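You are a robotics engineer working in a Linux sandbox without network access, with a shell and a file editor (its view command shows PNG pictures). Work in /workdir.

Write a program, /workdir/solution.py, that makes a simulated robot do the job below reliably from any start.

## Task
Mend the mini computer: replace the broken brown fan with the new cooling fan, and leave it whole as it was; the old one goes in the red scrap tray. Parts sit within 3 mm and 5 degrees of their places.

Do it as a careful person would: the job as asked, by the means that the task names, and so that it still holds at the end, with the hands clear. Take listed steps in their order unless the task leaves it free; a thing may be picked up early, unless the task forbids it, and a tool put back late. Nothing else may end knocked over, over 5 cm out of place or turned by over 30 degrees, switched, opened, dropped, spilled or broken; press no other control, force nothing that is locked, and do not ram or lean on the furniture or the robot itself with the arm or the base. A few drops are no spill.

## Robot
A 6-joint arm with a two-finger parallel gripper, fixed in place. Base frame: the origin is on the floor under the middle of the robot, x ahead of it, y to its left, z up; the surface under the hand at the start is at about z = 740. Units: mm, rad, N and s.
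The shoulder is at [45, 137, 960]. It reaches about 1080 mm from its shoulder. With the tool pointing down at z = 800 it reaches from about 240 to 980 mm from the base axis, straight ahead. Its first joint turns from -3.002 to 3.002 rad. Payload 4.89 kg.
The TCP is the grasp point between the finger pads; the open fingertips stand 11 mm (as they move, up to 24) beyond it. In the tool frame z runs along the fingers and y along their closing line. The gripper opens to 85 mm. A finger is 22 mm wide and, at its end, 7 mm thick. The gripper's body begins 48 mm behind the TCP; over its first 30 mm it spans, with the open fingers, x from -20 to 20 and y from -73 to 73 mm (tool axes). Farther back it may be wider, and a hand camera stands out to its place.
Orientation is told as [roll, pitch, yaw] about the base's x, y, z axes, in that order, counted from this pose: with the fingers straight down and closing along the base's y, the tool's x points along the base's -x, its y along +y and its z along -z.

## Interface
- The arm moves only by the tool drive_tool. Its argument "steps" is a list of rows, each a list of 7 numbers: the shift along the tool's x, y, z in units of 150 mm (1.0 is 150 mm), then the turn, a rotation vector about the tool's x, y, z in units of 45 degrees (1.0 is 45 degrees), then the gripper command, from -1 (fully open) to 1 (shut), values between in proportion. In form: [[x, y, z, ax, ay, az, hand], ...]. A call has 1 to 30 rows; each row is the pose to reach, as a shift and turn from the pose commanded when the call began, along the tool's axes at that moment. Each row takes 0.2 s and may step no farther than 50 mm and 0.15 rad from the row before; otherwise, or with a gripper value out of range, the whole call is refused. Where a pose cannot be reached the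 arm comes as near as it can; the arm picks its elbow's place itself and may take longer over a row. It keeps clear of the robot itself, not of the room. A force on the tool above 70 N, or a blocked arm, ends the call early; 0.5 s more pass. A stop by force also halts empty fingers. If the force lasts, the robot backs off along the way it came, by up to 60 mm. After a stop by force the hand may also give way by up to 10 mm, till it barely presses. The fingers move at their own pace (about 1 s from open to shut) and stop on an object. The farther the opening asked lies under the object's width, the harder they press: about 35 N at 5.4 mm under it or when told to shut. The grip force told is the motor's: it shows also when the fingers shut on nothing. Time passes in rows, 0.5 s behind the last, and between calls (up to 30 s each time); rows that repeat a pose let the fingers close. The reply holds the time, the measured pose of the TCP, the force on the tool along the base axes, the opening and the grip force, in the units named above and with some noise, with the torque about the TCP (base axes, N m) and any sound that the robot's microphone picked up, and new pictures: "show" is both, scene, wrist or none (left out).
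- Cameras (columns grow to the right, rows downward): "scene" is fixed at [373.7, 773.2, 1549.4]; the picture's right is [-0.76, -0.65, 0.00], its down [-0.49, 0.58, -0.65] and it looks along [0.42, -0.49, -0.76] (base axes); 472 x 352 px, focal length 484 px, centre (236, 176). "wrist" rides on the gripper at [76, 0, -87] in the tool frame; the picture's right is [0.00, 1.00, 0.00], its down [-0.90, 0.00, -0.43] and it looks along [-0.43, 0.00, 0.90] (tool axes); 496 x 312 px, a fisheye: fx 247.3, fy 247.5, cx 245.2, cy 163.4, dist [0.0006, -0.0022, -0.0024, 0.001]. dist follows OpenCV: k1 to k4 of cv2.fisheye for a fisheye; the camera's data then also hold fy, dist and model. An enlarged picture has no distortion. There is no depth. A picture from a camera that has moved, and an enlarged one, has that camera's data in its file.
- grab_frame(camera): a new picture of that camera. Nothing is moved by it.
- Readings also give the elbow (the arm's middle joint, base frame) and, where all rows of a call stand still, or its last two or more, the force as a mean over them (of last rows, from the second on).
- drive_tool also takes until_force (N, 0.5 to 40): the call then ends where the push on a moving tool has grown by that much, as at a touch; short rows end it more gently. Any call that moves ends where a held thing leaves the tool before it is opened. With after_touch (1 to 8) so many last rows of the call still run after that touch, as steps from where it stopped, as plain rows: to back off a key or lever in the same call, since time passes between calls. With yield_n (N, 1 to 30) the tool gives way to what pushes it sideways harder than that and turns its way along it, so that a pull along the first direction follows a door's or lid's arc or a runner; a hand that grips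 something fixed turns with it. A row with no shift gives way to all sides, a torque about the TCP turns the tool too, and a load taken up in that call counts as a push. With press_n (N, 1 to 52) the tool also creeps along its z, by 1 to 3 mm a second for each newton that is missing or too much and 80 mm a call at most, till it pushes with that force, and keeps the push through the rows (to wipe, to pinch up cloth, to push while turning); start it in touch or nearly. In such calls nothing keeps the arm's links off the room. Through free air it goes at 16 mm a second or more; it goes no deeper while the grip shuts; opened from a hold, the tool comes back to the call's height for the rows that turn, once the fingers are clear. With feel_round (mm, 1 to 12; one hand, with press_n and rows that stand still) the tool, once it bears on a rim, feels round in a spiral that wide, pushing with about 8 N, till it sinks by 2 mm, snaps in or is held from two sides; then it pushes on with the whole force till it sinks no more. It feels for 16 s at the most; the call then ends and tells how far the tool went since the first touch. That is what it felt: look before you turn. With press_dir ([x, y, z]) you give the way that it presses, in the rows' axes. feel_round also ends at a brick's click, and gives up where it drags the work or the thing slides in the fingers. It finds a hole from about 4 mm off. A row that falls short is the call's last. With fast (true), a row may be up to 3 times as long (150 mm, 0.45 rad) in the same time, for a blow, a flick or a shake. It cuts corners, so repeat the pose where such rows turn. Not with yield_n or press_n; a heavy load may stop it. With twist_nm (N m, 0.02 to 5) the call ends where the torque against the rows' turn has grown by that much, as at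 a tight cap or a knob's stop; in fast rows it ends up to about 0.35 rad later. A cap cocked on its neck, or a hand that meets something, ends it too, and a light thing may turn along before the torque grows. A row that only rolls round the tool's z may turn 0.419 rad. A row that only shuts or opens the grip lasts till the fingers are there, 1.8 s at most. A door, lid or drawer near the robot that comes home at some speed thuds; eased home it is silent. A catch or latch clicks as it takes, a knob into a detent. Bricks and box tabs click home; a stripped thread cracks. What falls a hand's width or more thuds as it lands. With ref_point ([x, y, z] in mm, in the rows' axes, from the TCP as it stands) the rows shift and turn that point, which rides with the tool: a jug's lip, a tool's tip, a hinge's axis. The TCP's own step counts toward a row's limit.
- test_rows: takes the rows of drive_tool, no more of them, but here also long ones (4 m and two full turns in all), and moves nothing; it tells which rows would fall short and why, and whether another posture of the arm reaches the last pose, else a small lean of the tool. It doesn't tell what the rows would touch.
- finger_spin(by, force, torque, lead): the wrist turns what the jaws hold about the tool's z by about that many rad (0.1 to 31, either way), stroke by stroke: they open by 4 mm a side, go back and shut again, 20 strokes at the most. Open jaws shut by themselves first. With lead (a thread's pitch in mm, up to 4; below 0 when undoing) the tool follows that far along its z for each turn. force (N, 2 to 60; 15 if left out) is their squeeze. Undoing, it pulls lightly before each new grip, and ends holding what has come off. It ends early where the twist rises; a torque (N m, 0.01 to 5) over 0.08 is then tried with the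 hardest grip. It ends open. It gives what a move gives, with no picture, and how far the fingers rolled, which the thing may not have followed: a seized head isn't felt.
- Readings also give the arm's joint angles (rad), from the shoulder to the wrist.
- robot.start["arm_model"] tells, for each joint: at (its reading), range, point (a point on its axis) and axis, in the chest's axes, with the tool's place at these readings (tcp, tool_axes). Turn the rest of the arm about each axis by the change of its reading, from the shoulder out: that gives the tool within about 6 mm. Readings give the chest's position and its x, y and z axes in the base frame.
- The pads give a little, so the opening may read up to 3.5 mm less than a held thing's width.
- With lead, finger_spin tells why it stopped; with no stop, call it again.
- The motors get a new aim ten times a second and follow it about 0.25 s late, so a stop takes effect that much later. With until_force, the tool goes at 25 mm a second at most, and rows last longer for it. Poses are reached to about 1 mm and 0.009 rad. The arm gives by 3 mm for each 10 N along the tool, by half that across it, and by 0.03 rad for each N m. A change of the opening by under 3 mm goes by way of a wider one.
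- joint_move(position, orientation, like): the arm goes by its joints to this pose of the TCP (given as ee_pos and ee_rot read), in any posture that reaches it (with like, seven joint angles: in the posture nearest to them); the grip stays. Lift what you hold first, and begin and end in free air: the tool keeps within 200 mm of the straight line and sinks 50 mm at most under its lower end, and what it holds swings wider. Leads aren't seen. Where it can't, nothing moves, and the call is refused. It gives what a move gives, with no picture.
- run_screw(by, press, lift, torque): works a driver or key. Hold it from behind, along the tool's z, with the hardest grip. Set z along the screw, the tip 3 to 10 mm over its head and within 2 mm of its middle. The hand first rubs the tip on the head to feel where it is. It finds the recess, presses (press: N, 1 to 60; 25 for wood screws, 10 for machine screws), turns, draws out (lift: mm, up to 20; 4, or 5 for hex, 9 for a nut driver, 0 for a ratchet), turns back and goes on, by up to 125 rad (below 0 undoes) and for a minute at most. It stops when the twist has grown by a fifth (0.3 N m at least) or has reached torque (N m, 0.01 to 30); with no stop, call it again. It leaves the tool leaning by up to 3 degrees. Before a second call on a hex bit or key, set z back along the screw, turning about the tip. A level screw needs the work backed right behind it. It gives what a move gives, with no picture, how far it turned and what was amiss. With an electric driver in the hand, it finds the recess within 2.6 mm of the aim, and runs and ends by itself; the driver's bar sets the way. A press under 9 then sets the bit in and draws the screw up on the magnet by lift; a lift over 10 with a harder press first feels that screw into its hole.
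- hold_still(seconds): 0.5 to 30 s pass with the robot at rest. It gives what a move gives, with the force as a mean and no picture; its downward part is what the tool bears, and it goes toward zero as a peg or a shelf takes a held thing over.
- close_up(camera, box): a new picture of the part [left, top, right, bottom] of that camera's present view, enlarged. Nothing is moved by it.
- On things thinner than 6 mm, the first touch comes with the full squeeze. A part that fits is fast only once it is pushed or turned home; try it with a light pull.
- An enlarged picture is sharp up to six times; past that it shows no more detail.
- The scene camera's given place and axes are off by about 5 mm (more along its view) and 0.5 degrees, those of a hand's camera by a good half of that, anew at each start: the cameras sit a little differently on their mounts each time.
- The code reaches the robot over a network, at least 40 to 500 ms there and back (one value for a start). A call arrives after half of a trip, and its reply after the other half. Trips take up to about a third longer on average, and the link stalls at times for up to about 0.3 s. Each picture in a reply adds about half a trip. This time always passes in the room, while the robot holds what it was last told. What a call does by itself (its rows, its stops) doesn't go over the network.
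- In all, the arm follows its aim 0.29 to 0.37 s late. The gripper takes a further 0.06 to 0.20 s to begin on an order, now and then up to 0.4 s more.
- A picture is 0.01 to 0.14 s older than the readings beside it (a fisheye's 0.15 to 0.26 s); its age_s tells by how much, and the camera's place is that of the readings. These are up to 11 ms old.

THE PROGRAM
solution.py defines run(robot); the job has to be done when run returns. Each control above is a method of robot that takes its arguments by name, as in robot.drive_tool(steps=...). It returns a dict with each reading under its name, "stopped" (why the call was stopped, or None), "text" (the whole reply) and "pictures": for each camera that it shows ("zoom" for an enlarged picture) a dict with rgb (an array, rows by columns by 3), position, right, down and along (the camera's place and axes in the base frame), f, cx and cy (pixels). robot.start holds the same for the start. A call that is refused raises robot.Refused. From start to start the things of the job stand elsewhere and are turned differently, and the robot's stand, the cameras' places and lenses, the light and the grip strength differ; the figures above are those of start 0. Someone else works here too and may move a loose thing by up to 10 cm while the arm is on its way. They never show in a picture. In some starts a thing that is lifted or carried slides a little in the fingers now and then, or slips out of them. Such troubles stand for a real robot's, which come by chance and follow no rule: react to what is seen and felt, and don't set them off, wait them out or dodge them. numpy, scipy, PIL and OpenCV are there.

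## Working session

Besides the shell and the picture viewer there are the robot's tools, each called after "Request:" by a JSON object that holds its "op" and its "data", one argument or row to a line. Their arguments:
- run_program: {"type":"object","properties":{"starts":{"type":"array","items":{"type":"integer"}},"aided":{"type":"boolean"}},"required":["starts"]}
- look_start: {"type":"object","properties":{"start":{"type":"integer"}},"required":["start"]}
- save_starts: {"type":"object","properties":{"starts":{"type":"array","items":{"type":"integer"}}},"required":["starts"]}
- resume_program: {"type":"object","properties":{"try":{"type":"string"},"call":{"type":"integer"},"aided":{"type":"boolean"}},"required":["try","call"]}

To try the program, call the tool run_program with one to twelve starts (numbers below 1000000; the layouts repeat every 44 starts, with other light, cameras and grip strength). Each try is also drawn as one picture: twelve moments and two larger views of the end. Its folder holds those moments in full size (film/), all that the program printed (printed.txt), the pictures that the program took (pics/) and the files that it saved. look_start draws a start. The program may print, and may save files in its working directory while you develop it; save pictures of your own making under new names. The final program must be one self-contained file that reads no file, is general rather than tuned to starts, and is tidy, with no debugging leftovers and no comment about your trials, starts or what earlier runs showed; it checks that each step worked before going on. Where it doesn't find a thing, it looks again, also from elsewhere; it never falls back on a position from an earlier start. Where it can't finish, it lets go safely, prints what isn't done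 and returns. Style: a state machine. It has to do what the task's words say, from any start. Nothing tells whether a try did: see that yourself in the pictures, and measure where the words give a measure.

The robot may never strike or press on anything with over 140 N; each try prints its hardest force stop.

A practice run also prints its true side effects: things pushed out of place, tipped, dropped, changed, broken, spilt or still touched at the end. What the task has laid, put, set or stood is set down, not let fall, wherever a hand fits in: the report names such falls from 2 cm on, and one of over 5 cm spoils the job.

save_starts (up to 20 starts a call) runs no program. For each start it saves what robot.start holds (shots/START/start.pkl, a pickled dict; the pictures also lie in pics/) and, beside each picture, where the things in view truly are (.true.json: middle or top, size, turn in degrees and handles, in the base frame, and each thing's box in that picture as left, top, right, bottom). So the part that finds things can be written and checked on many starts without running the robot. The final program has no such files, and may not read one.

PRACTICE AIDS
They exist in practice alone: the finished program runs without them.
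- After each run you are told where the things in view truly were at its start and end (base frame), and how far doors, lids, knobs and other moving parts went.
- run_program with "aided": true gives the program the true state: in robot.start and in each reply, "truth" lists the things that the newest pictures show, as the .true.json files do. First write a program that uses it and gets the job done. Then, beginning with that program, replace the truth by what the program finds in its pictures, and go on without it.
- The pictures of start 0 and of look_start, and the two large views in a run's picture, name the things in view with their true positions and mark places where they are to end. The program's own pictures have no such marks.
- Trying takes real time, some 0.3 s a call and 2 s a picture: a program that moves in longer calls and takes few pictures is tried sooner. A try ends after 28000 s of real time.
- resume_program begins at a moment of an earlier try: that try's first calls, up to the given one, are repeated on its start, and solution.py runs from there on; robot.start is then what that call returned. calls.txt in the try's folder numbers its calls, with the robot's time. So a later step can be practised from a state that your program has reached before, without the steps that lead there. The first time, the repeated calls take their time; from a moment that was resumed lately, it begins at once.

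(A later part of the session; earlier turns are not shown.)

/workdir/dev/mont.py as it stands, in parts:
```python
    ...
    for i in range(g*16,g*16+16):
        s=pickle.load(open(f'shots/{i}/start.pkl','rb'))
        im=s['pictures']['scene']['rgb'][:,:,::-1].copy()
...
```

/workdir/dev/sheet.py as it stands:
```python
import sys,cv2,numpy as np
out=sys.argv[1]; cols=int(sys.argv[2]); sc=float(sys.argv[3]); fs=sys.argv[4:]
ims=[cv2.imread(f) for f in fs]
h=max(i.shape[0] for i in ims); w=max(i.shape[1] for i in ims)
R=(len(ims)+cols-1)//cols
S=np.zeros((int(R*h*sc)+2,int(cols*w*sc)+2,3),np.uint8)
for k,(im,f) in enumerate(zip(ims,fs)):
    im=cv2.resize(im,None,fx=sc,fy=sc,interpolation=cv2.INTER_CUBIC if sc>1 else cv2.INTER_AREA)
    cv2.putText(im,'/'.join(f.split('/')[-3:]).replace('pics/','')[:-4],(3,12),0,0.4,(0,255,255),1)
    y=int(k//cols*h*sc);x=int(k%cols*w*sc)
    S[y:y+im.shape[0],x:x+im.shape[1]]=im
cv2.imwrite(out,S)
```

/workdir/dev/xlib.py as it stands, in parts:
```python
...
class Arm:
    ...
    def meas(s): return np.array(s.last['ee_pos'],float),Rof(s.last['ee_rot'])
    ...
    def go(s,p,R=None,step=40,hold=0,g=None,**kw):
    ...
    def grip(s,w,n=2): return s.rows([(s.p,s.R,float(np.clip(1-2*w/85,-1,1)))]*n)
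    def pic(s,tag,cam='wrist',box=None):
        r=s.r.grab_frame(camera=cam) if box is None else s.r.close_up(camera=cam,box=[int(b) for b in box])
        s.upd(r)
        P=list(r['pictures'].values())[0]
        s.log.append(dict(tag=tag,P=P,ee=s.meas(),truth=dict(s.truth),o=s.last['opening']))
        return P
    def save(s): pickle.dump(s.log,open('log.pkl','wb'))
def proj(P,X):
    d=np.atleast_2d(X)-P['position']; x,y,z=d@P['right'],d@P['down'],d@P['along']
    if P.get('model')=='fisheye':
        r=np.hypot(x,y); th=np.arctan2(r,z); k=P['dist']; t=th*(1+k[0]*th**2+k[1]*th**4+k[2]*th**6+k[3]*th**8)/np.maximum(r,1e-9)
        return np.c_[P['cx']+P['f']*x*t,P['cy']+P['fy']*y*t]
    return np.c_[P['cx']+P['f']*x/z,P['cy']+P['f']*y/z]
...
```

```bash
cd /workdir; cat runs/007_start0/printed.txt | cut -c1-230 | head -84; python3 dev/sheet.py dev/s.png 4 0.95 $(ls runs/007_start0/pics/*.png | tail -n 10)
```

```text
{'stopped': None, 'text': 'would fall short: row 1, 2 (row 1: joint 3 at its end (1 is at the shoulder); short by 40.0 mm and 0.0 rad; no clear posture reaches the last pose from here)', 'would fall short': 'row 1, 2 (row 1: joint
t 145.1 cmd [688. 366. 850.] pos [686.6, 366.0, 849.1] [0.0, -0.002, -0.401] F [-1.0, 1.4, -0.8] M [0.03, 0.03, 0.01] o 84.9 0.1 |   
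t 146.2 cmd [688. 366. 810.] pos [685.6, 367.0, 809.6] [0.0, -0.002, -0.401] F [0.0, 0.8, -0.4] M [0.02, 0.01, 0.0] o 84.9 0.0 |   
t 147.3 cmd [690.4 365.  810.4] pos [688.7, 365.1, 809.9] [0.002, -0.002, -0.401] F [0.3, -0.3, -0.3] M [0.0, 0.0, 0.03] o 84.9 0.2 |   
t 148.8 cmd [688.  366.  763.1] pos [686.7, 365.9, 762.6] [0.002, -0.002, -0.401] F [1.4, -0.6, 0.7] M [0.01, 0.01, -0.02] o 84.9 0.1 |   
t 149.9 cmd [689.3 366.1 763.6] pos [687.8, 366.9, 762.9] [0.005, 0.007, -0.401] F [0.2, -0.3, 0.4] M [-0.01, 0.0, -0.01] o 84.9 0.1 |   
t 151.0 cmd [689.5 365.2 763.8] pos [687.7, 365.6, 764.1] [-0.007, 0.003, -0.401] F [-0.4, -0.6, 0.6] M [0.0, -0.02, -0.02] o 84.9 0.0 |   
t 152.9 cmd [689.5 365.2 763.8] pos [687.8, 365.4, 763.7] [-0.007, 0.004, -0.405] F [-0.5, -0.4, -0.1] M [0.04, 0.0, -0.01] o 50.2 33.9 |   [0.05, 0.07, -0.12]
t 154.4 cmd [689.5 365.2 843.8] pos [687.4, 366.3, 845.2] [-0.007, 0.004, -0.405] F [0.8, 0.1, -1.0] M [-0.02, 0.01, 0.02] o 50.2 34.2 |   
t 156.4 cmd [780.3 527.  835. ] pos [779.7, 525.0, 836.1] [0.0, 0.0, -0.574] F [0.6, 1.0, -0.7] M [0.03, 0.0, 0.01] o 50.2 33.8 |   
t 157.5 cmd [780.9 529.  833.9] pos [780.6, 527.0, 835.0] [0.0, -0.002, -0.574] F [0.3, 0.1, 0.5] M [0.0, 0.0, 0.02] o 50.2 34.2 |   
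t 158.9 cmd [780.3 527.  802. ] pos [780.2, 524.4, 802.8] [0.001, 0.0, -0.583] F [0.1, 0.4, -0.9] M [-0.02, -0.01, 0.01] o 50.2 34.0 |   
t 160.0 cmd [780.4 529.6 801.2] pos [780.3, 527.4, 801.3] [0.002, 0.0, -0.574] F [0.3, 0.1, -1.0] M [0.0, -0.01, 0.01] o 50.2 34.2 |   
t 161.1 cmd [780.4 529.2 801.9] pos [780.2, 527.4, 801.3] [0.002, 0.0, -0.574] F [-0.1, 0.9, -0.3] M [0.0, 0.01, -0.03] o 50.2 34.1 |   
t 162.2 cmd [780.5 528.8 802.6] pos [780.6, 527.3, 802.1] [-0.008, 0.002, -0.583] F [-0.6, 0.1, 0.1] M [-0.03, 0.03, -0.02] o 50.2 34.2 |   
t 163.7 cmd [780.5 528.8 801.6] pos [780.6, 527.4, 802.2] [-0.008, 0.002, -0.583] F [0.7, -0.2, 0.4] M [-0.01, 0.01, -0.01] o 50.2 34.4 |   [-0.02, 0.16, -0.5]
t 165.0 cmd [780.5 528.8 800.6] pos [780.8, 528.1, 800.9] [-0.008, 0.002, -0.583] F [-0.8, -0.1, 0.1] M [-0.02, -0.01, -0.02] o 50.2 34.5 |   [0.1, -0.19, -0.18]
t 166.3 cmd [780.5 528.8 799.6] pos [780.4, 527.4, 800.1] [-0.008, 0.002, -0.583] F [-0.2, 0.0, -0.9] M [0.0, -0.02, 0.03] o 50.2 34.7 |   [-0.25, 0.32, -0.32]
t 167.6 cmd [780.5 528.8 798.6] pos [780.4, 527.4, 799.0] [-0.008, 0.002, -0.583] F [-0.1, 0.5, -0.8] M [-0.01, -0.03, -0.02] o 50.2 34.3 |   [-0.11, -0.14, -0.19]
t 168.9 cmd [780.5 528.8 797.6] pos [779.6, 528.2, 798.1] [-0.008, 0.002, -0.583] F [-0.2, 0.4, -1.2] M [-0.01, -0.01, -0.04] o 50.2 34.7 |   [0.26, -0.17, -0.43]
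t 170.2 cmd [780.5 528.8 796.6] pos [780.2, 527.8, 797.1] [-0.008, 0.002, -0.583] F [0.1, 0.4, 1.0] M [0.0, 0.02, -0.02] o 50.2 34.2 |   [-0.06, 0.26, -0.35]
t 171.5 cmd [780.5 528.8 795.6] pos [780.2, 527.7, 795.9] [-0.008, 0.002, -0.583] F [0.4, 0.0, 0.2] M [-0.02, 0.01, 0.03] o 50.2 34.5 |   [0.26, 0.12, -0.32]
t 172.8 cmd [780.5 528.8 794.6] pos [780.2, 527.7, 796.0] [-0.008, 0.002, -0.583] F [-0.8, 0.0, 0.2] M [0.01, 0.03, -0.02] o 50.2 34.3 |   [0.02, -0.31, -0.29]
t 174.1 cmd [780.5 528.8 793.6] pos [779.8, 528.2, 794.2] [-0.008, 0.002, -0.583] F [0.2, 0.0, -0.4] M [-0.02, 0.0, 0.01] o 50.2 34.4 |   [0.39, -0.37, -0.02]
t 175.4 cmd [780.5 528.8 792.6] pos [779.6, 528.1, 792.9] [-0.008, 0.002, -0.583] F [-0.1, 0.8, 0.0] M [0.01, -0.01, 0.03] o 50.2 34.4 |   [0.18, -0.08, -0.29]
t 176.8 cmd [780.5 528.8 791.6] pos [779.8, 528.1, 792.0] [-0.008, 0.002, -0.583] F [0.3, -0.6, 0.1] M [0.02, -0.01, -0.02] o 50.2 33.9 |   [0.08, -0.03, -0.33]
t 178.1 cmd [780.5 528.8 790.6] pos [779.9, 528.2, 790.8] [-0.008, 0.002, -0.583] F [-0.3, 0.1, 0.6] M [-0.02, -0.01, 0.01] o 50.2 34.3 |   [-0.24, -0.05, -0.01]
t 179.4 cmd [780.5 528.8 789.6] pos [780.4, 527.6, 789.7] [-0.008, 0.002, -0.583] F [0.3, 0.5, 0.2] M [0.0, 0.02, -0.03] o 50.2 34.1 |   [0.15, -0.05, -0.46]
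t 180.7 cmd [780.5 528.8 788.6] pos [780.4, 527.6, 789.5] [-0.005, 0.002, -0.583] F [-0.3, 0.5, 2.1] M [0.01, -0.03, 0.01] o 50.2 34.1 |   [0.27, -0.02, 1.68]
t 182.0 cmd [780.5 528.8 787.6] pos [780.1, 527.9, 789.5] [-0.005, 0.002, -0.583] F [-1.2, 0.7, 4.4] M [-0.06, -0.01, 0.04] o 50.2 34.2 |   [0.45, -0.94, 4.1]
t 183.3 cmd [780.5 528.8 786.6] pos [779.9, 527.5, 789.8] [-0.005, 0.002, -0.583] F [1.3, 2.0, 5.8] M [-0.01, 0.05, -0.01] o 50.2 34.5 |   [0.92, 1.14, 5.6]
t 184.6 cmd [780.5 528.8 785.6] pos [779.9, 527.5, 789.8] [-0.005, 0.002, -0.583] F [0.3, -1.9, 5.8] M [0.01, 0.04, 0.03] o 50.2 33.8 |   [0.82, -1.73, 5.71]
t 185.9 cmd [780.5 528.8 784.6] pos [780.4, 527.9, 789.8] [-0.005, 0.002, -0.583] F [-1.3, -0.9, 7.3] M [-0.01, 0.06, 0.03] o 50.2 34.1 |   [-1.19, -0.84, 8.05]
t 187.2 cmd [780.5 528.8 783.6] pos [780.4, 527.9, 789.8] [-0.005, 0.002, -0.583] F [-1.2, -0.9, 9.5] M [-0.06, 0.08, -0.03] o 50.2 34.3 |   [-1.21, -0.76, 9.37]
t 188.5 cmd [780.5 528.8 782.6] pos [780.4, 527.9, 789.8] [-0.005, 0.002, -0.583] F [-0.9, -1.3, 10.8] M [-0.03, 0.08, -0.03] o 50.2 34.8 |   [-1.93, -1.02, 11.17]
t 189.8 cmd [780.5 528.8 781.6] pos [780.4, 527.9, 789.8] [-0.005, 0.002, -0.583] F [-2.2, -0.2, 12.7] M [-0.08, 0.13, 0.0] o 50.2 34.3 |   [-2.42, -0.96, 13.06]
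t 191.1 cmd [780.5 528.8 780.6] pos [780.4, 527.9, 789.8] [-0.005, 0.002, -0.583] F [-1.5, -1.4, 13.6] M [-0.06, 0.17, 0.02] o 50.2 34.5 |   [-2.53, -1.39, 14.45]
t 192.4 cmd [780.4 527.9 789.8] pos [779.9, 528.3, 790.3] [-0.007, 0.004, -0.583] F [-0.5, 0.0, 0.5] M [0.04, -0.04, -0.01] o 50.2 34.1 |   
t 194.1 cmd [780.4 527.9 789.8] pos [779.9, 528.3, 790.1] [-0.007, 0.004, -0.583] F [0.1, -0.4, 0.7] M [-0.03, -0.01, 0.01] o 62.0 0.1 |   [0.12, -0.12, -0.17]
t 195.4 cmd [780.4 527.9 849.8] pos [780.0, 525.5, 850.4] [-0.005, 0.002, -0.583] F [-0.1, 0.1, 0.4] M [-0.02, -0.01, 0.04] o 62.0 0.1 |   
{'name': 'cooling fan', 'centre': [780.0, 528.0, 773.0], 'size': [50.0, 50.0, 15.0], 'yaw': -123.0, 'tilt': 0, 'foot_top_z': [766.0, 781.0]}
t 197.0 cmd [780.4 527.9 849.8] pos [779.9, 525.5, 850.3] [-0.007, 0.004, -0.583] F [0.4, 0.6, -0.2] M [-0.04, 0.0, 0.03] o 30.1 0.0 |   [-0.08, -0.01, -0.08]
t 198.7 cmd [639. 651. 850.] pos [638.4, 649.9, 851.5] [-0.007, 0.0, -0.583] F [-0.7, 1.0, 0.6] M [0.03, -0.04, 0.01] o 30.1 0.1 |   
t 200.0 cmd [639.  651.  770.2] pos [639.7, 650.7, 772.2] [-0.007, 0.003, -0.583] F [-0.6, 1.3, 0.2] M [-0.02, -0.02, -0.01] o 30.1 0.1 |   
t 201.1 cmd [638.3 651.3 768.2] pos [639.0, 651.2, 770.1] [0.002, 0.0, -0.583] F [0.4, 0.5, 0.1] M [0.0, 0.0, -0.01] o 30.1 0.1 |   
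t 202.3 cmd [638.3 651.1 768.3] pos [638.2, 650.9, 770.0] [-0.005, 0.003, -0.583] F [1.2, 0.0, -0.6] M [-0.01, 0.01, 0.02] o 30.1 0.0 |   
t 204.2 cmd [638.3 651.1 768.3] pos [638.1, 651.0, 770.0] [-0.009, -0.005, -0.574] F [0.8, -0.8, 0.2] M [0.02, -0.01, 0.01] o 12.7 35.2 |   [0.08, -0.2, 0.01]
t 205.5 cmd [638.3 651.1 838.3] pos [636.9, 651.1, 839.9] [-0.009, -0.005, -0.574] F [0.3, 0.5, -0.6] M [-0.03, 0.0, 0.01] o 12.7 35.0 |   
t 207.4 cmd [780.3 527.  840. ] pos [779.8, 525.1, 839.2] [-0.007, -0.002, -0.583] F [0.3, -0.2, -0.7] M [-0.04, 0.03, 0.01] o 12.7 35.2 |   
t 208.5 cmd [780.8 528.9 840.8] pos [779.6, 526.8, 840.2] [-0.007, -0.002, -0.575] F [0.3, 0.0, 0.4] M [-0.01, -0.01, 0.01] o 12.7 34.3 |   
t 209.6 cmd [780.3 527.  824. ] pos [779.7, 525.3, 825.0] [-0.007, -0.002, -0.575] F [0.5, -0.6, -0.6] M [0.02, 0.05, -0.04] o 12.7 34.5 |   
t 210.7 cmd [780.9 528.7 823. ] pos [780.7, 527.1, 823.8] [-0.017, -0.007, -0.565] F [-0.2, -0.5, -0.6] M [0.03, 0.0, 0.01] o 12.7 34.8 |   
t 211.8 cmd [780.5 528.6 823.2] pos [779.6, 526.7, 823.7] [-0.014, 0.002, -0.566] F [0.1, -0.1, -0.1] M [0.01, 0.05, -0.03] o 12.7 34.6 |   
t 212.9 cmd [781.2 528.9 823.5] pos [780.5, 527.3, 823.9] [-0.017, -0.007, -0.574] F [0.0, 0.2, 0.7] M [-0.03, 0.0, 0.01] o 12.7 34.6 |   
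t 214.4 cmd [781.2 528.9 822.5] pos [780.3, 527.3, 822.7] [-0.017, -0.007, -0.574] F [-0.6, -0.2, -0.8] M [-0.01, 0.0, -0.01] o 12.7 35.0 |   [-0.3, -0.19, -0.13]
t 215.7 cmd [781.2 528.9 821.5] pos [781.1, 528.2, 821.9] [-0.017, -0.007, -0.574] F [0.3, -0.2, -1.1] M [0.0, 0.0, 0.01] o 12.7 35.2 |   [0.03, -0.14, -0.09]
t 217.0 cmd [781.2 528.9 820.5] pos [781.3, 528.2, 820.7] [-0.017, -0.007, -0.574] F [0.1, 0.2, 0.0] M [-0.01, 0.01, 0.03] o 12.7 34.6 |   [0.08, -0.17, -0.03]
t 218.3 cmd [781.2 528.9 819.5] pos [781.3, 528.2, 820.8] [-0.017, -0.007, -0.574] F [-0.4, 0.2, -1.2] M [0.0, 0.0, 0.02] o 12.7 34.5 |   [-0.16, 0.1, 0.02]
t 219.6 cmd [781.2 528.9 818.5] pos [781.0, 528.1, 819.6] [-0.017, -0.007, -0.574] F [-0.7, -0.2, 1.8] M [0.02, -0.01, 0.01] o 12.7 34.8 |   [-0.54, 0.6, 1.16]
t 220.9 cmd [781.2 528.9 817.5] pos [780.7, 528.1, 819.2] [-0.017, -0.007, -0.574] F [-1.5, 1.0, 1.3] M [0.0, 0.01, -0.03] o 12.7 34.4 |   [-0.79, 0.23, 2.12]
t 222.2 cmd [781.2 528.9 816.5] pos [780.3, 528.5, 818.5] [-0.017, -0.007, -0.576] F [-1.8, 0.3, 3.4] M [-0.02, 0.07, -0.03] o 12.7 34.2 |   [-1.59, 0.05, 3.4]
t 223.5 cmd [781.2 528.9 815.5] pos [780.0, 527.7, 816.2] [-0.014, -0.007, -0.571] F [-2.8, -0.1, 0.2] M [-0.04, 0.06, -0.04] o 12.7 34.5 |   [-3.04, -0.62, 0.96]
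t 224.8 cmd [781.2 528.9 814.5] pos [780.0, 527.8, 815.4] [-0.016, -0.009, -0.573] F [-3.6, -1.1, 1.6] M [-0.03, 0.07, -0.13] o 12.7 34.4 |   [-2.97, -1.4, 1.58]
t 226.1 cmd [781.2 528.9 813.5] pos [780.0, 527.9, 814.0] [-0.014, -0.005, -0.571] F [-4.4, -0.2, 1.9] M [-0.02, 0.12, -0.08] o 12.7 34.7 |   [-4.66, -0.13, 1.96]
t 227.4 cmd [781.2 528.9 812.5] pos [780.0, 527.9, 813.6] [-0.014, -0.005, -0.571] F [-4.7, -0.2, 1.1] M [-0.03, 0.08, -0.05] o 12.7 35.1 |   [-4.44, -0.03, 1.62]
t 228.7 cmd [781.2 528.9 811.5] pos [780.3, 527.9, 813.1] [-0.014, -0.005, -0.571] F [-4.8, -0.3, 1.3] M [0.0, 0.05, -0.09] o 12.7 34.9 |   [-4.74, -0.22, 1.64]
t 230.0 cmd [781.2 528.9 810.5] pos [780.0, 528.0, 812.2] [-0.014, -0.007, -0.573] F [-3.4, -1.8, 2.9] M [-0.08, 0.1, -0.11] o 12.7 35.4 |   [-3.88, -1.23, 2.47]
t 231.3 cmd [781.2 528.9 809.5] pos [779.1, 527.7, 811.4] [-0.009, -0.005, -0.571] F [-6.1, -1.2, 2.6] M [0.14, -0.05, -0.04] o 12.7 34.7 |  snap [-5.09, 0.18, 3.7]
t 232.7 cmd [781.2 528.9 808.5] pos [779.1, 527.7, 811.4] [-0.007, -0.005, -0.571] F [-6.6, -2.4, 5.1] M [0.11, -0.01, -0.04] o 12.7 34.2 |   [-6.32, -1.71, 4.64]
t 234.0 cmd [781.2 528.9 807.5] pos [779.2, 527.7, 811.4] [-0.007, -0.003, -0.573] F [-7.1, -2.7, 7.7] M [0.13, 0.05, -0.02] o 12.7 35.2 |   [-6.67, -2.39, 6.61]
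t 235.3 cmd [781.2 528.9 806.5] pos [779.2, 527.7, 811.4] [-0.007, -0.003, -0.571] F [-7.1, -3.3, 7.6] M [0.17, 0.05, -0.03] o 12.7 34.6 |   [-7.26, -1.97, 8.11]
t 236.6 cmd [781.2 528.9 805.5] pos [779.2, 527.7, 811.4] [-0.007, -0.005, -0.571] F [-4.1, 0.0, 10.0] M [0.1, 0.08, -0.02] o 12.7 34.8 |   [-4.06, 0.45, 9.52]
t 237.9 cmd [781.2 528.9 804.5] pos [779.2, 527.7, 811.4] [-0.007, -0.005, -0.571] F [-3.3, 0.5, 11.4] M [0.09, 0.06, -0.06] o 12.7 34.9 |   [-4.46, 0.05, 11.03]
t 239.2 cmd [781.2 528.9 803.5] pos [779.2, 527.7, 811.4] [-0.009, -0.005, -0.571] F [-8.6, -3.0, 13.4] M [0.03, 0.16, -0.04] o 12.7 34.5 |   [-8.13, -2.49, 12.99]
t 240.5 cmd [781.2 528.9 802.5] pos [779.2, 527.7, 811.4] [-0.009, -0.005, -0.571] F [-8.7, -2.3, 15.3] M [0.05, 0.15, -0.08] o 12.7 35.2 |   [-8.32, -2.88, 14.76]
t 241.8 cmd [781.2 528.9 801.5] pos [779.2, 527.7, 811.4] [-0.009, -0.005, -0.571] F [-9.7, -3.1, 16.1] M [0.07, 0.19, -0.03] o 12.7 34.6 |   [-8.88, -2.62, 16.19]
t 243.1 cmd [781.2 528.9 800.5] pos [779.2, 527.7, 811.4] [-0.009, -0.005, -0.571] F [-8.7, -3.3, 17.9] M [0.05, 0.17, -0.06] o 12.7 35.2 |   [-9.06, -3.07, 17.75]
t 244.6 cmd [781.2 528.9 801.5] pos [779.2, 527.7, 811.4] [-0.009, -0.005, -0.571] F [-9.3, -2.4, 15.8] M [0.01, 0.17, 0.0] o 12.7 35.0 |   [-8.78, -2.41, 16.27]
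t 245.9 cmd [781.2 528.9 802.5] pos [779.2, 527.7, 811.4] [-0.009, -0.005, -0.571] F [-8.3, -3.0, 13.9] M [0.05, 0.13, -0.05] o 12.7 34.4 |   [-8.33, -2.66, 14.71]
t 247.3 cmd [781.2 528.9 803.5] pos [779.3, 527.7, 811.4] [-0.01, -0.005, -0.571] F [-7.4, -2.4, 13.4] M [0.02, 0.18, -0.05] o 12.7 34.2 |   [-8.11, -2.48, 13.0]
t 248.6 cmd [781.2 528.9 804.5] pos [779.3, 527.7, 811.4] [-0.01, -0.005, -0.571] F [-7.6, -1.8, 11.3] M [0.02, 0.15, -0.02] o 12.7 35.0 |   [-7.24, -0.42, 11.22]
t 249.9 cmd [781.2 528.9 805.5] pos [779.3, 527.7, 811.4] [-0.01, -0.005, -0.571] F [-7.6, -1.6, 10.6] M [0.06, 0.07, -0.05] o 12.7 34.6 |   [-7.74, -2.01, 9.53]
t 251.2 cmd [781.2 528.9 806.5] pos [779.3, 527.7, 811.4] [-0.01, -0.005, -0.571] F [-7.5, -0.9, 8.1] M [0.08, 0.07, -0.03] o 12.7 35.2 |   [-6.94, -1.58, 7.77]
t 252.5 cmd [781.2 528.9 807.5] pos [779.3, 527.7, 811.4] [-0.009, -0.005, -0.571] F [-3.1, 0.5, 5.6] M [0.05, 0.09, -0.05] o 12.7 34.5 |   [-3.53, 0.96, 5.93]
```

View /workdir/dev/s.png

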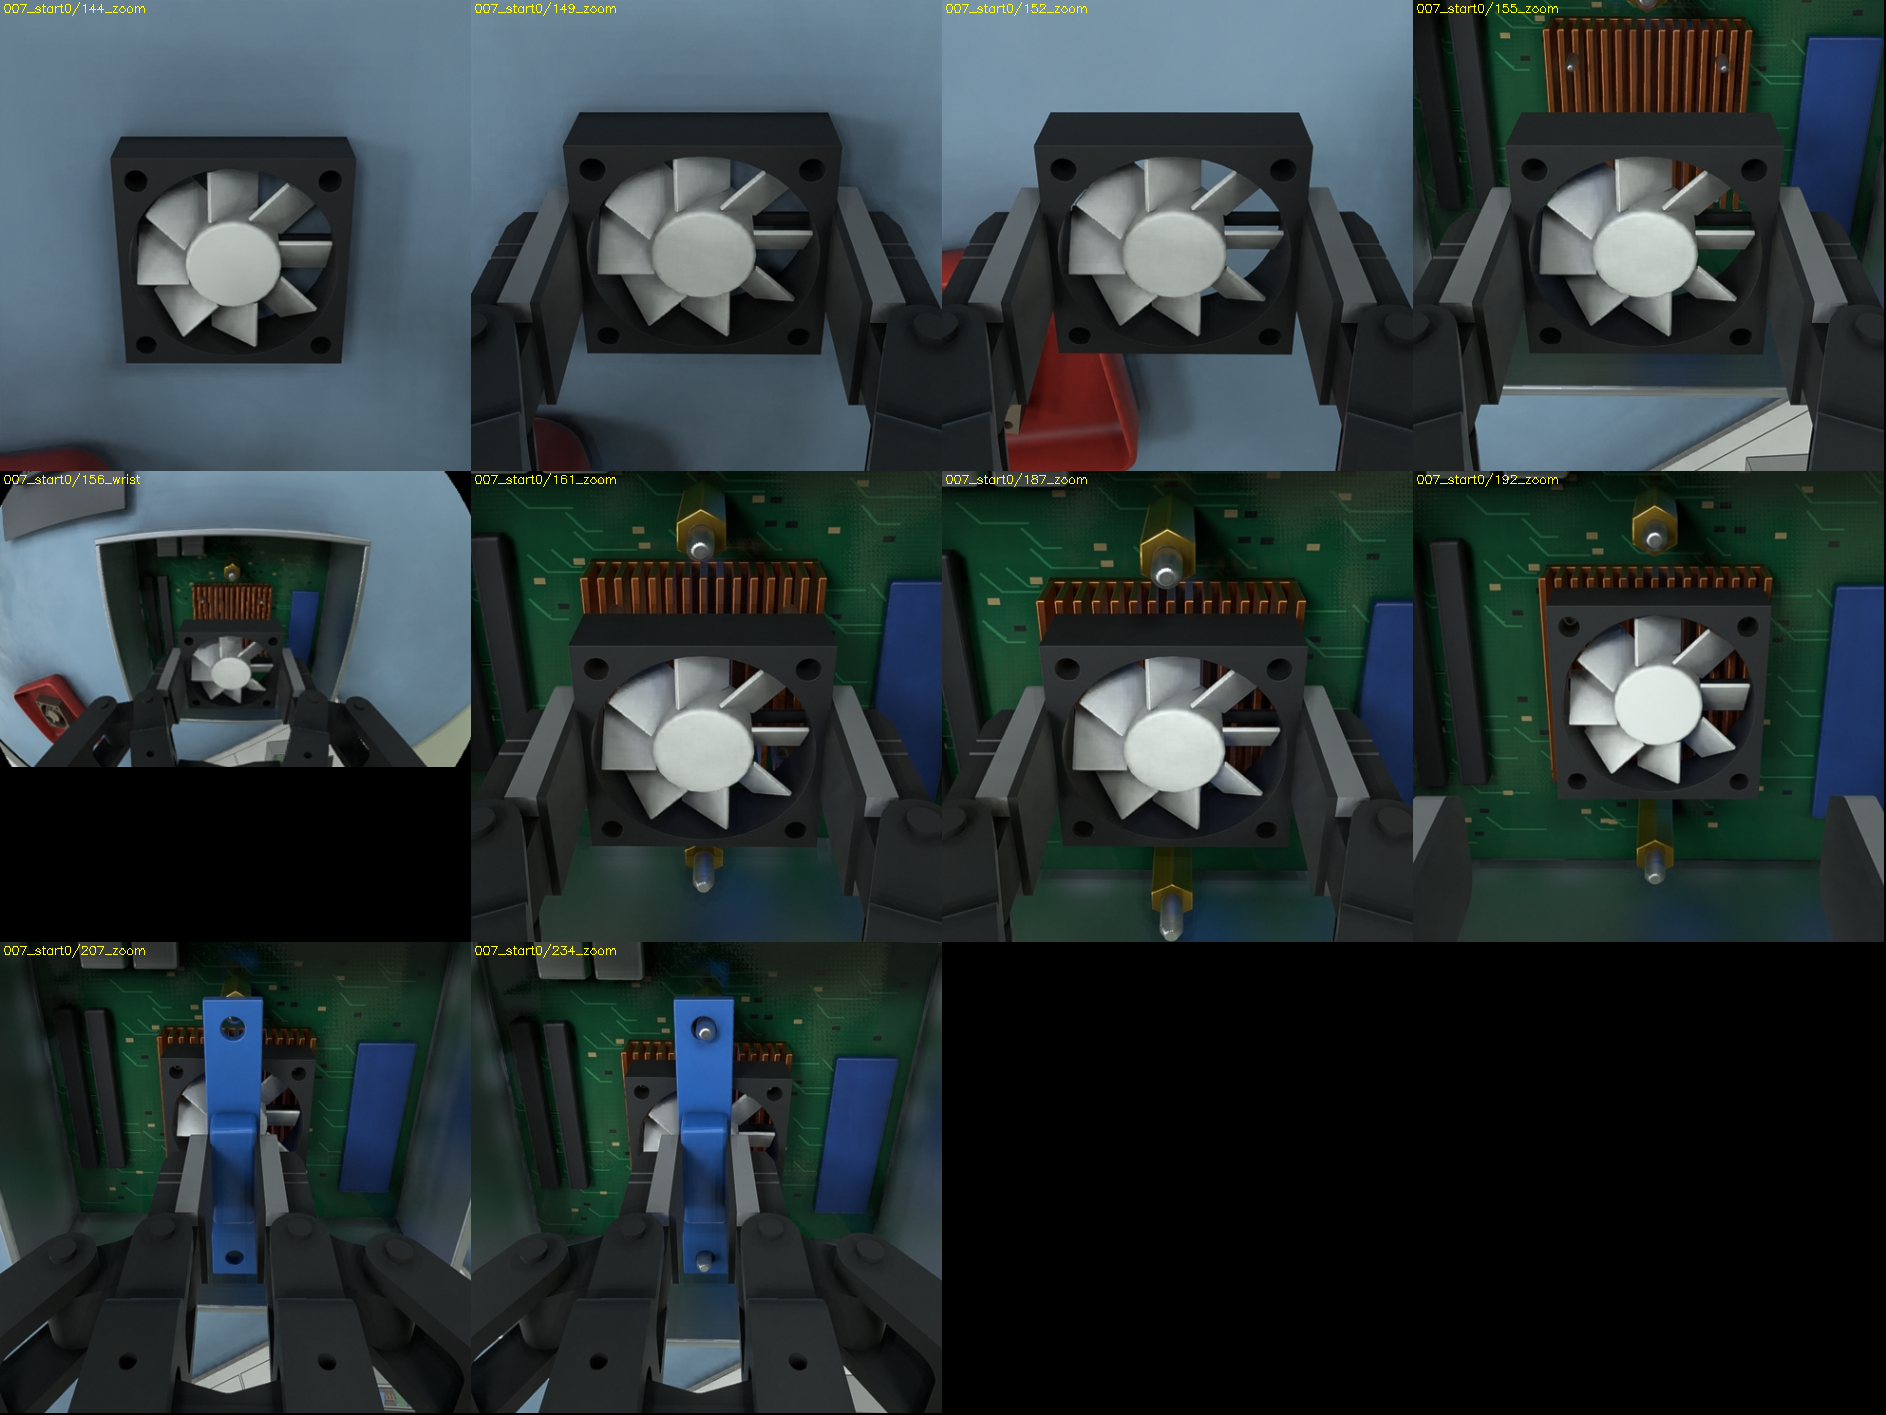

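```bash
cd /workdir; cat > dev/rect.py <<'E'
import pickle,json,numpy as np,cv2,sys
sys.path.insert(0,'dev')
from xlib import proj
def rect(P,z,x0=100,x1=1200,y0=-500,y1=1100,res=4):
    xs=np.arange(x1,x0,-res);ys=np.arange(y1,y0,-res)
    X,Y=np.meshgrid(xs,ys,indexing='ij')
    W=np.c_[X.ravel(),Y.ravel(),np.full(X.size,z)]
    uv=proj(P,W); uv[(W-P['position'])@P['along']<1]=-10
    uv=uv.reshape(*X.shape,2).astype(np.float32)-0.5
    return cv2.remap(P['rgb'],uv[...,0],uv[...,1],cv2.INTER_LINEAR)
ims=[]
for i in [0,1,5,8,11,14,16,17,20,22,26,27,28,33,37,38,42,46,10,29]:
    s=pickle.load(open(f'shots/{i}/start.pkl','rb'))
    im=rect(s['pictures']['scene'],740)[:,:,::-1].copy()
    cv2.putText(im,str(i),(5,20),0,0.7,(0,255,255),2)
    for r in (400,900): cv2.circle(im,(1100//4,(1200-60)//4),r//4,(0,255,0),1)
    ims.append(im)
cv2.imwrite('dev/s.png',np.vstack([np.hstack(ims[r*4:r*4+4]) for r in range(5)]))
E
python3 dev/rect.py
```

```text
(no output)
```

View /workdir/dev/s.png

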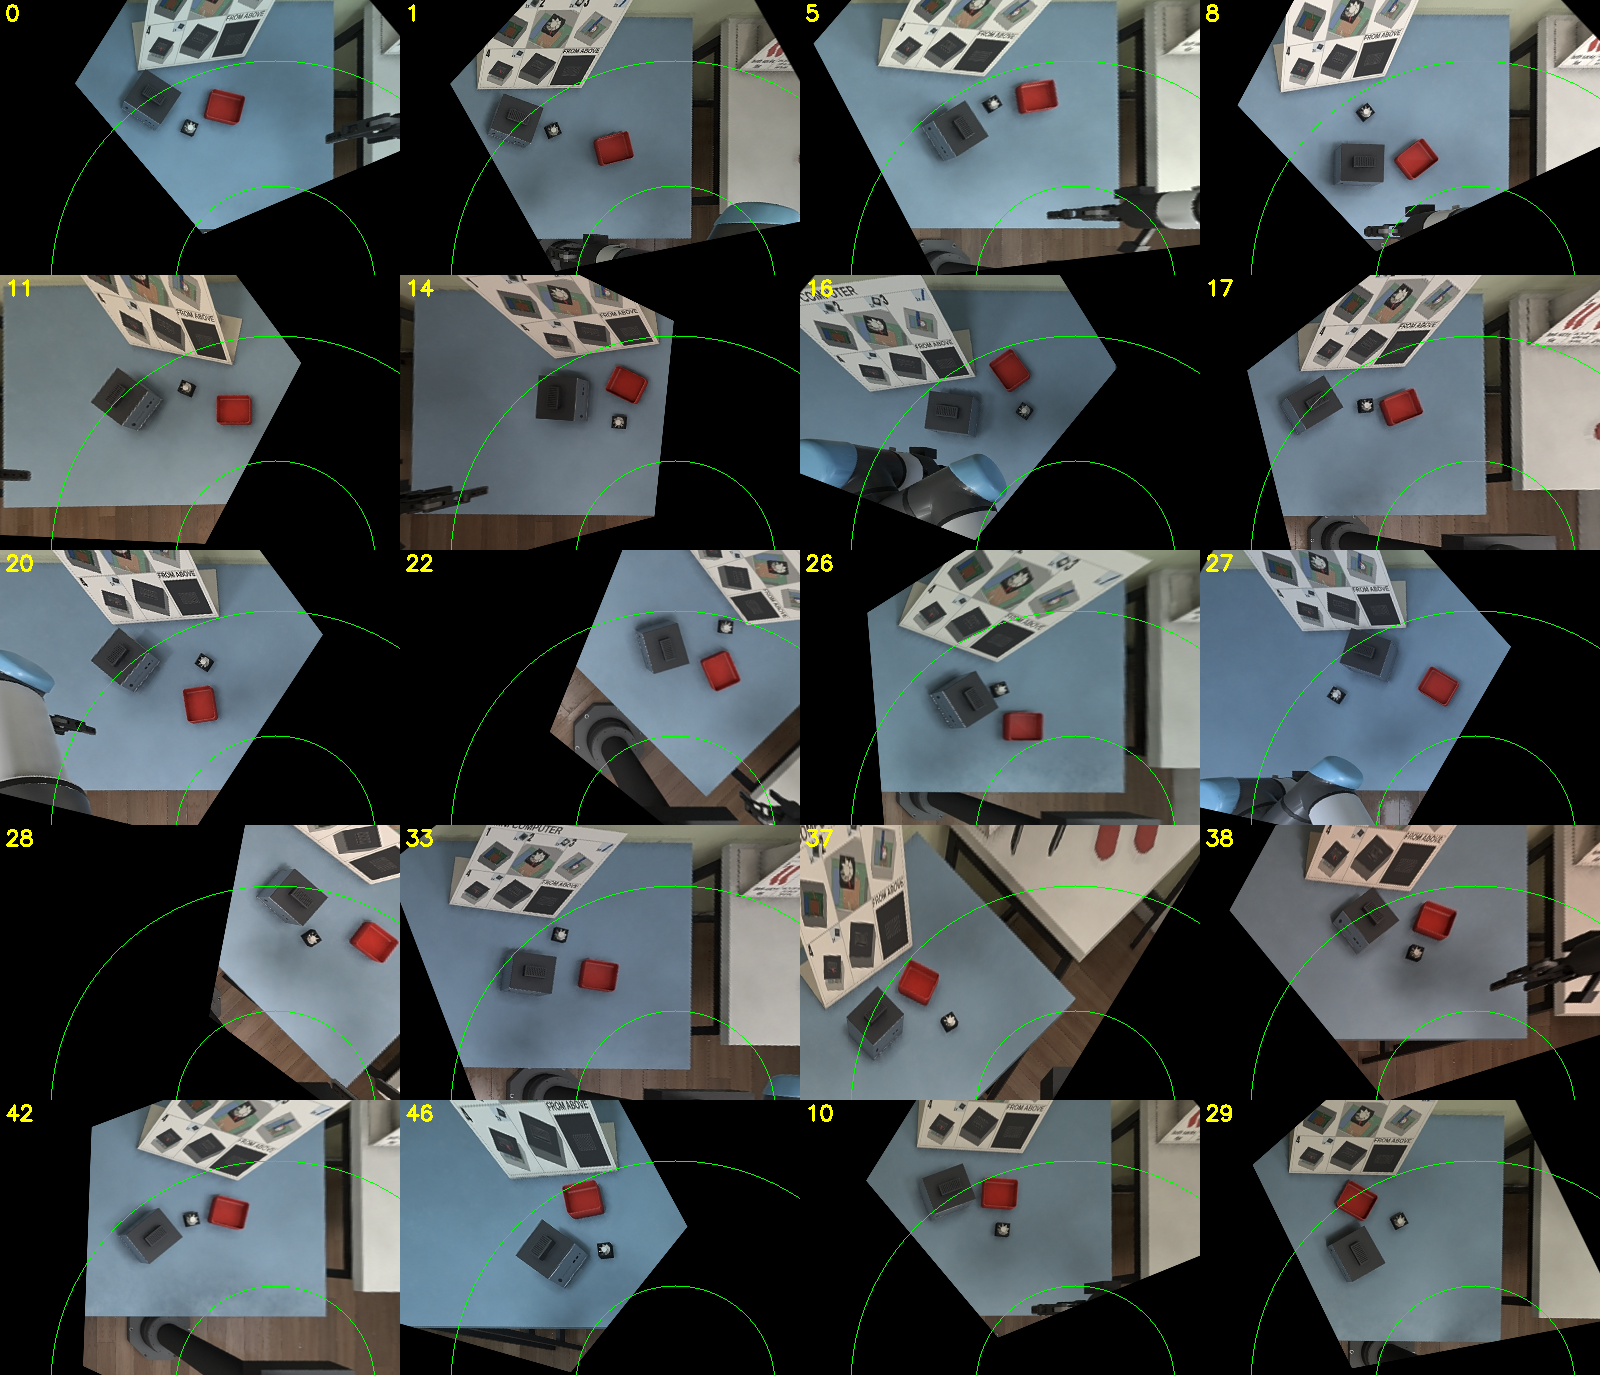

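```bash
cd /workdir; cat > dev/e4.py <<'E'
def wrap(a): return (a+np.pi)%(2*np.pi)-np.pi
def zmax(p):
    r=np.sqrt((p[0]-60)**2+p[1]**2-134**2)-100
    return 960-242+np.sqrt(max(815.5**2-r*r,0))
def az(p): return np.arctan2(p[1],p[0]-60)-np.arcsin(134/np.hypot(p[0]-60,p[1]))
def near(y,p,k=2):
    return min((y+i*2*np.pi/k for i in range(-k*2,k*2+1)),key=lambda v:abs(v-az(p)))
def run(robot):
    a=Arm(robot)
    def T(n):
        t=a.truth[n]; return np.array(t['centre'][:2]),np.radians(t['yaw'])
    def P3(p,z): return np.array([p[0],p[1],min(z,zmax(p))])
    def zoom(tag,c,r):
        P=a.pic(tag+'_w')
        X=np.array([[c[0]+r*np.cos(t),c[1]+r*np.sin(t),c[2]] for t in np.linspace(0,6.28,12)])
        d=X-P['position']; uv=np.c_[d@P['right'],d@P['down']]/(d@P['along'])[:,None]
        uv=proj(P,X); lo=np.clip(uv.min(0),0,[496,312]); hi=np.clip(uv.max(0),0,[496,312])
        a.pic(tag,box=[*lo,*hi]); print(tag,{k[:10]:(v['centre'],v['yaw'],v['tilt']) for k,v in a.truth.items() if 'leaf' not in k})
    def at(p,z,yaw=None,n=1):
        q=P3(p,z); a.go(q,yaw,hold=1)
        for i in range(n):
            e=q-a.meas()[0]
            if np.linalg.norm(e)>.5: a.go(a.p+e)
    def touch(dz,f=5): return a.go(a.p-[0,0,dz],step=2,until_force=f)
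    def hover(n,z,k,dy,r,zc):
        for i in range(3):
            c,y=T(n); yaw=near(y+dy,c,k); at(c,z,yaw,0); zoom(n,[*c,zc],r)
            if np.linalg.norm(T(n)[0]-c)<3: break
            print('MOVED',n)
        return c,yaw
    def lost(w):
        if abs(a.last['opening']-w)>3: print('LOST'); a.pic('lost'); a.pic('losts','scene'); a.go(a.p+[0,0,0],g=-1); at(a.p,900); a.pic('lost'); raise StopIteration
    try:
        c,y=T('mini computer case'); f,_=T('cooling fan'); m=(c+f)/2; u=(m-[60,0])/np.linalg.norm(m-[60,0])
        a.go([*(m-u*130),1020],az(m),hold=1); a.pic('survey'); a.pic('survey_s','scene')
        c,y=T('mini computer case'); yaw=near(y,c)
        u=(c-[60,0])/np.linalg.norm(c-[60,0])
        at(c-u*50,900,near(y+np.pi/2,c),0); zoom('lidA',[*c,803],110)
        at(c-u*70,890,yaw,0); zoom('lidB',[*c,803],110)
        c,yaw=hover('vented lid',860,2,0,110,803)
        obs=[(T(n)[0],r) for n,r in (('mini computer case',110),('cooling fan',60),('red scrap tray',90)) if n in a.truth]
        def spot(rad):
            best=None
            for r in range(480,760,20):
                for t in np.arange(-1,1.6,.04):
                    q=np.array([60+r*np.cos(t),r*np.sin(t)])
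                    if all(np.linalg.norm(q-o)>rad+k+10 for o,k in obs):
                        s=np.linalg.norm(q-c)+.5*r
                        if best is None or s<best[0]: best=(s,q)
            obs.append((best[1],rad)); return best[1]
        lp=spot(110); cp=spot(65)
        a.grip(58,1); at(c,828); a.grip(0,1); zoom('lid_held0',[*c,803],110)
        a.go(a.p+[0,0,20],step=5); lost(40); zoom('lid_held1',[*c,823],110)
        a.go([*lp,a.p[2]],step=25); lost(40); a.go([*lp,783],step=20);lost(40); touch(16); a.grip(58,1); at(lp,850,None,0); zoom('lid_parked',[*lp,750],110)
        c,y=T('mini computer case'); a.go(P3(c,850),near(y+np.pi/2,c),g=1-2*32/85,hold=1); zoom('case',[*c,800],110)
        c,yaw=hover('blue fan clip',850,2,np.pi/2,60,784)
        at(c,810); a.grip(0,1); zoom('clip_held0',[*c,784],55)
        a.go(a.p+[0,0,12],step=3); a.go(a.p+[0,0,20],step=10); lost(13); zoom('clip_held1',[*c,816],55)
        a.go([*cp,a.p[2]],step=25); lost(13); a.go([*cp,777],step=20); lost(13); touch(16); a.grip(32,1); at(cp,850,None,0); zoom('clip_parked',[*cp,743],60)
        a.grip(64,1)
        c,yaw=hover('broken brown fan',840,2,np.pi/2,50,781)
        at(c,789); a.grip(0,1); a.go(a.p+[0,0,12],step=3); a.go(a.p+[0,0,35],step=10); lost(50); zoom('old_held',[*c,828],42)
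        if 'red scrap tray' not in a.truth: a.pic('s','scene')
        for i in range(2):
            t,y=T('red scrap tray'); a.go([*t,a.p[2]],step=25,hold=1); lost(50); a.pic('tray_held')
        a.go([*t,773],step=20); lost(50); touch(16); a.grip(60,1); at(t,850,None,0); zoom('tray',[*t,750],90); a.grip(85,1)
        c,yaw=hover('cooling fan',840,4,0,50,755)
        a.grip(66,1); at(c,763); a.grip(0,1); a.go(a.p+[0,0,73],step=15); lost(50); zoom('new_held0',[*c,828],42)
        c,y=T('mini computer case'); a.go(P3(c,836),near(y+np.pi/2,c),step=25,hold=1); lost(50); zoom('new_held1',[*c,828],42); zoom('case_new',[*c,800],110)
        d=T('cooling fan')[0]-a.meas()[0][:2]; c,y=T('mini computer case')
        at(c-d,801,None,2); touch(16,8); print('SEAT fan',a.meas()[0]); a.grip(62,1); at(c,850,None,0); zoom('fan_seated',[*c,781],60); a.grip(32,1)
        c,yaw=hover('blue fan clip',840,2,np.pi/2,60,743)
        at(c,769); a.grip(0,1); a.go(a.p+[0,0,73],step=15); lost(13)
        c,y=T('mini computer case'); a.go(P3(c,842),near(y+np.pi/2,c),step=25,hold=1); lost(13); zoom('clip_held2',[*c,816],55); zoom('case_clip',[*c,800],110)
        d=T('blue fan clip')[0]-a.meas()[0][:2]; c,y=T('mini computer case')
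        at(c-d,823,None,2); touch(22,12); print('SEAT clip',a.meas()[0]); a.go(a.meas()[0]); a.grip(32,1); at(c,850,None,0); zoom('clip_seated',[*c,781],60); a.grip(58,1)
        c,yaw=hover('vented lid',850,2,0,110,750)
        at(c,775); a.grip(0,1); a.go(a.p+[0,0,73],step=15,hold=1); lost(40); zoom('lid_held2',[*c,823],110); a.pic('s','scene')
        c,y=T('mini computer case'); a.go(P3(c,846),near(y,c),step=25,hold=1); lost(40); zoom('lid_held3',[*c,821],110)
        d=T('vented lid')[0]-a.meas()[0][:2]; c,y=T('mini computer case')
        at(c-d,840,None,2); touch(22,12); print('SEAT lid',a.meas()[0]); a.go(a.meas()[0]); a.grip(58,1); at(c,860,None,0); zoom('lid_seated',[*c,803],110)
    except StopIteration: pass
    finally: a.save()
E
cat dev/xlib.py dev/e4.py > solution.py
```

```text
(no output)
```

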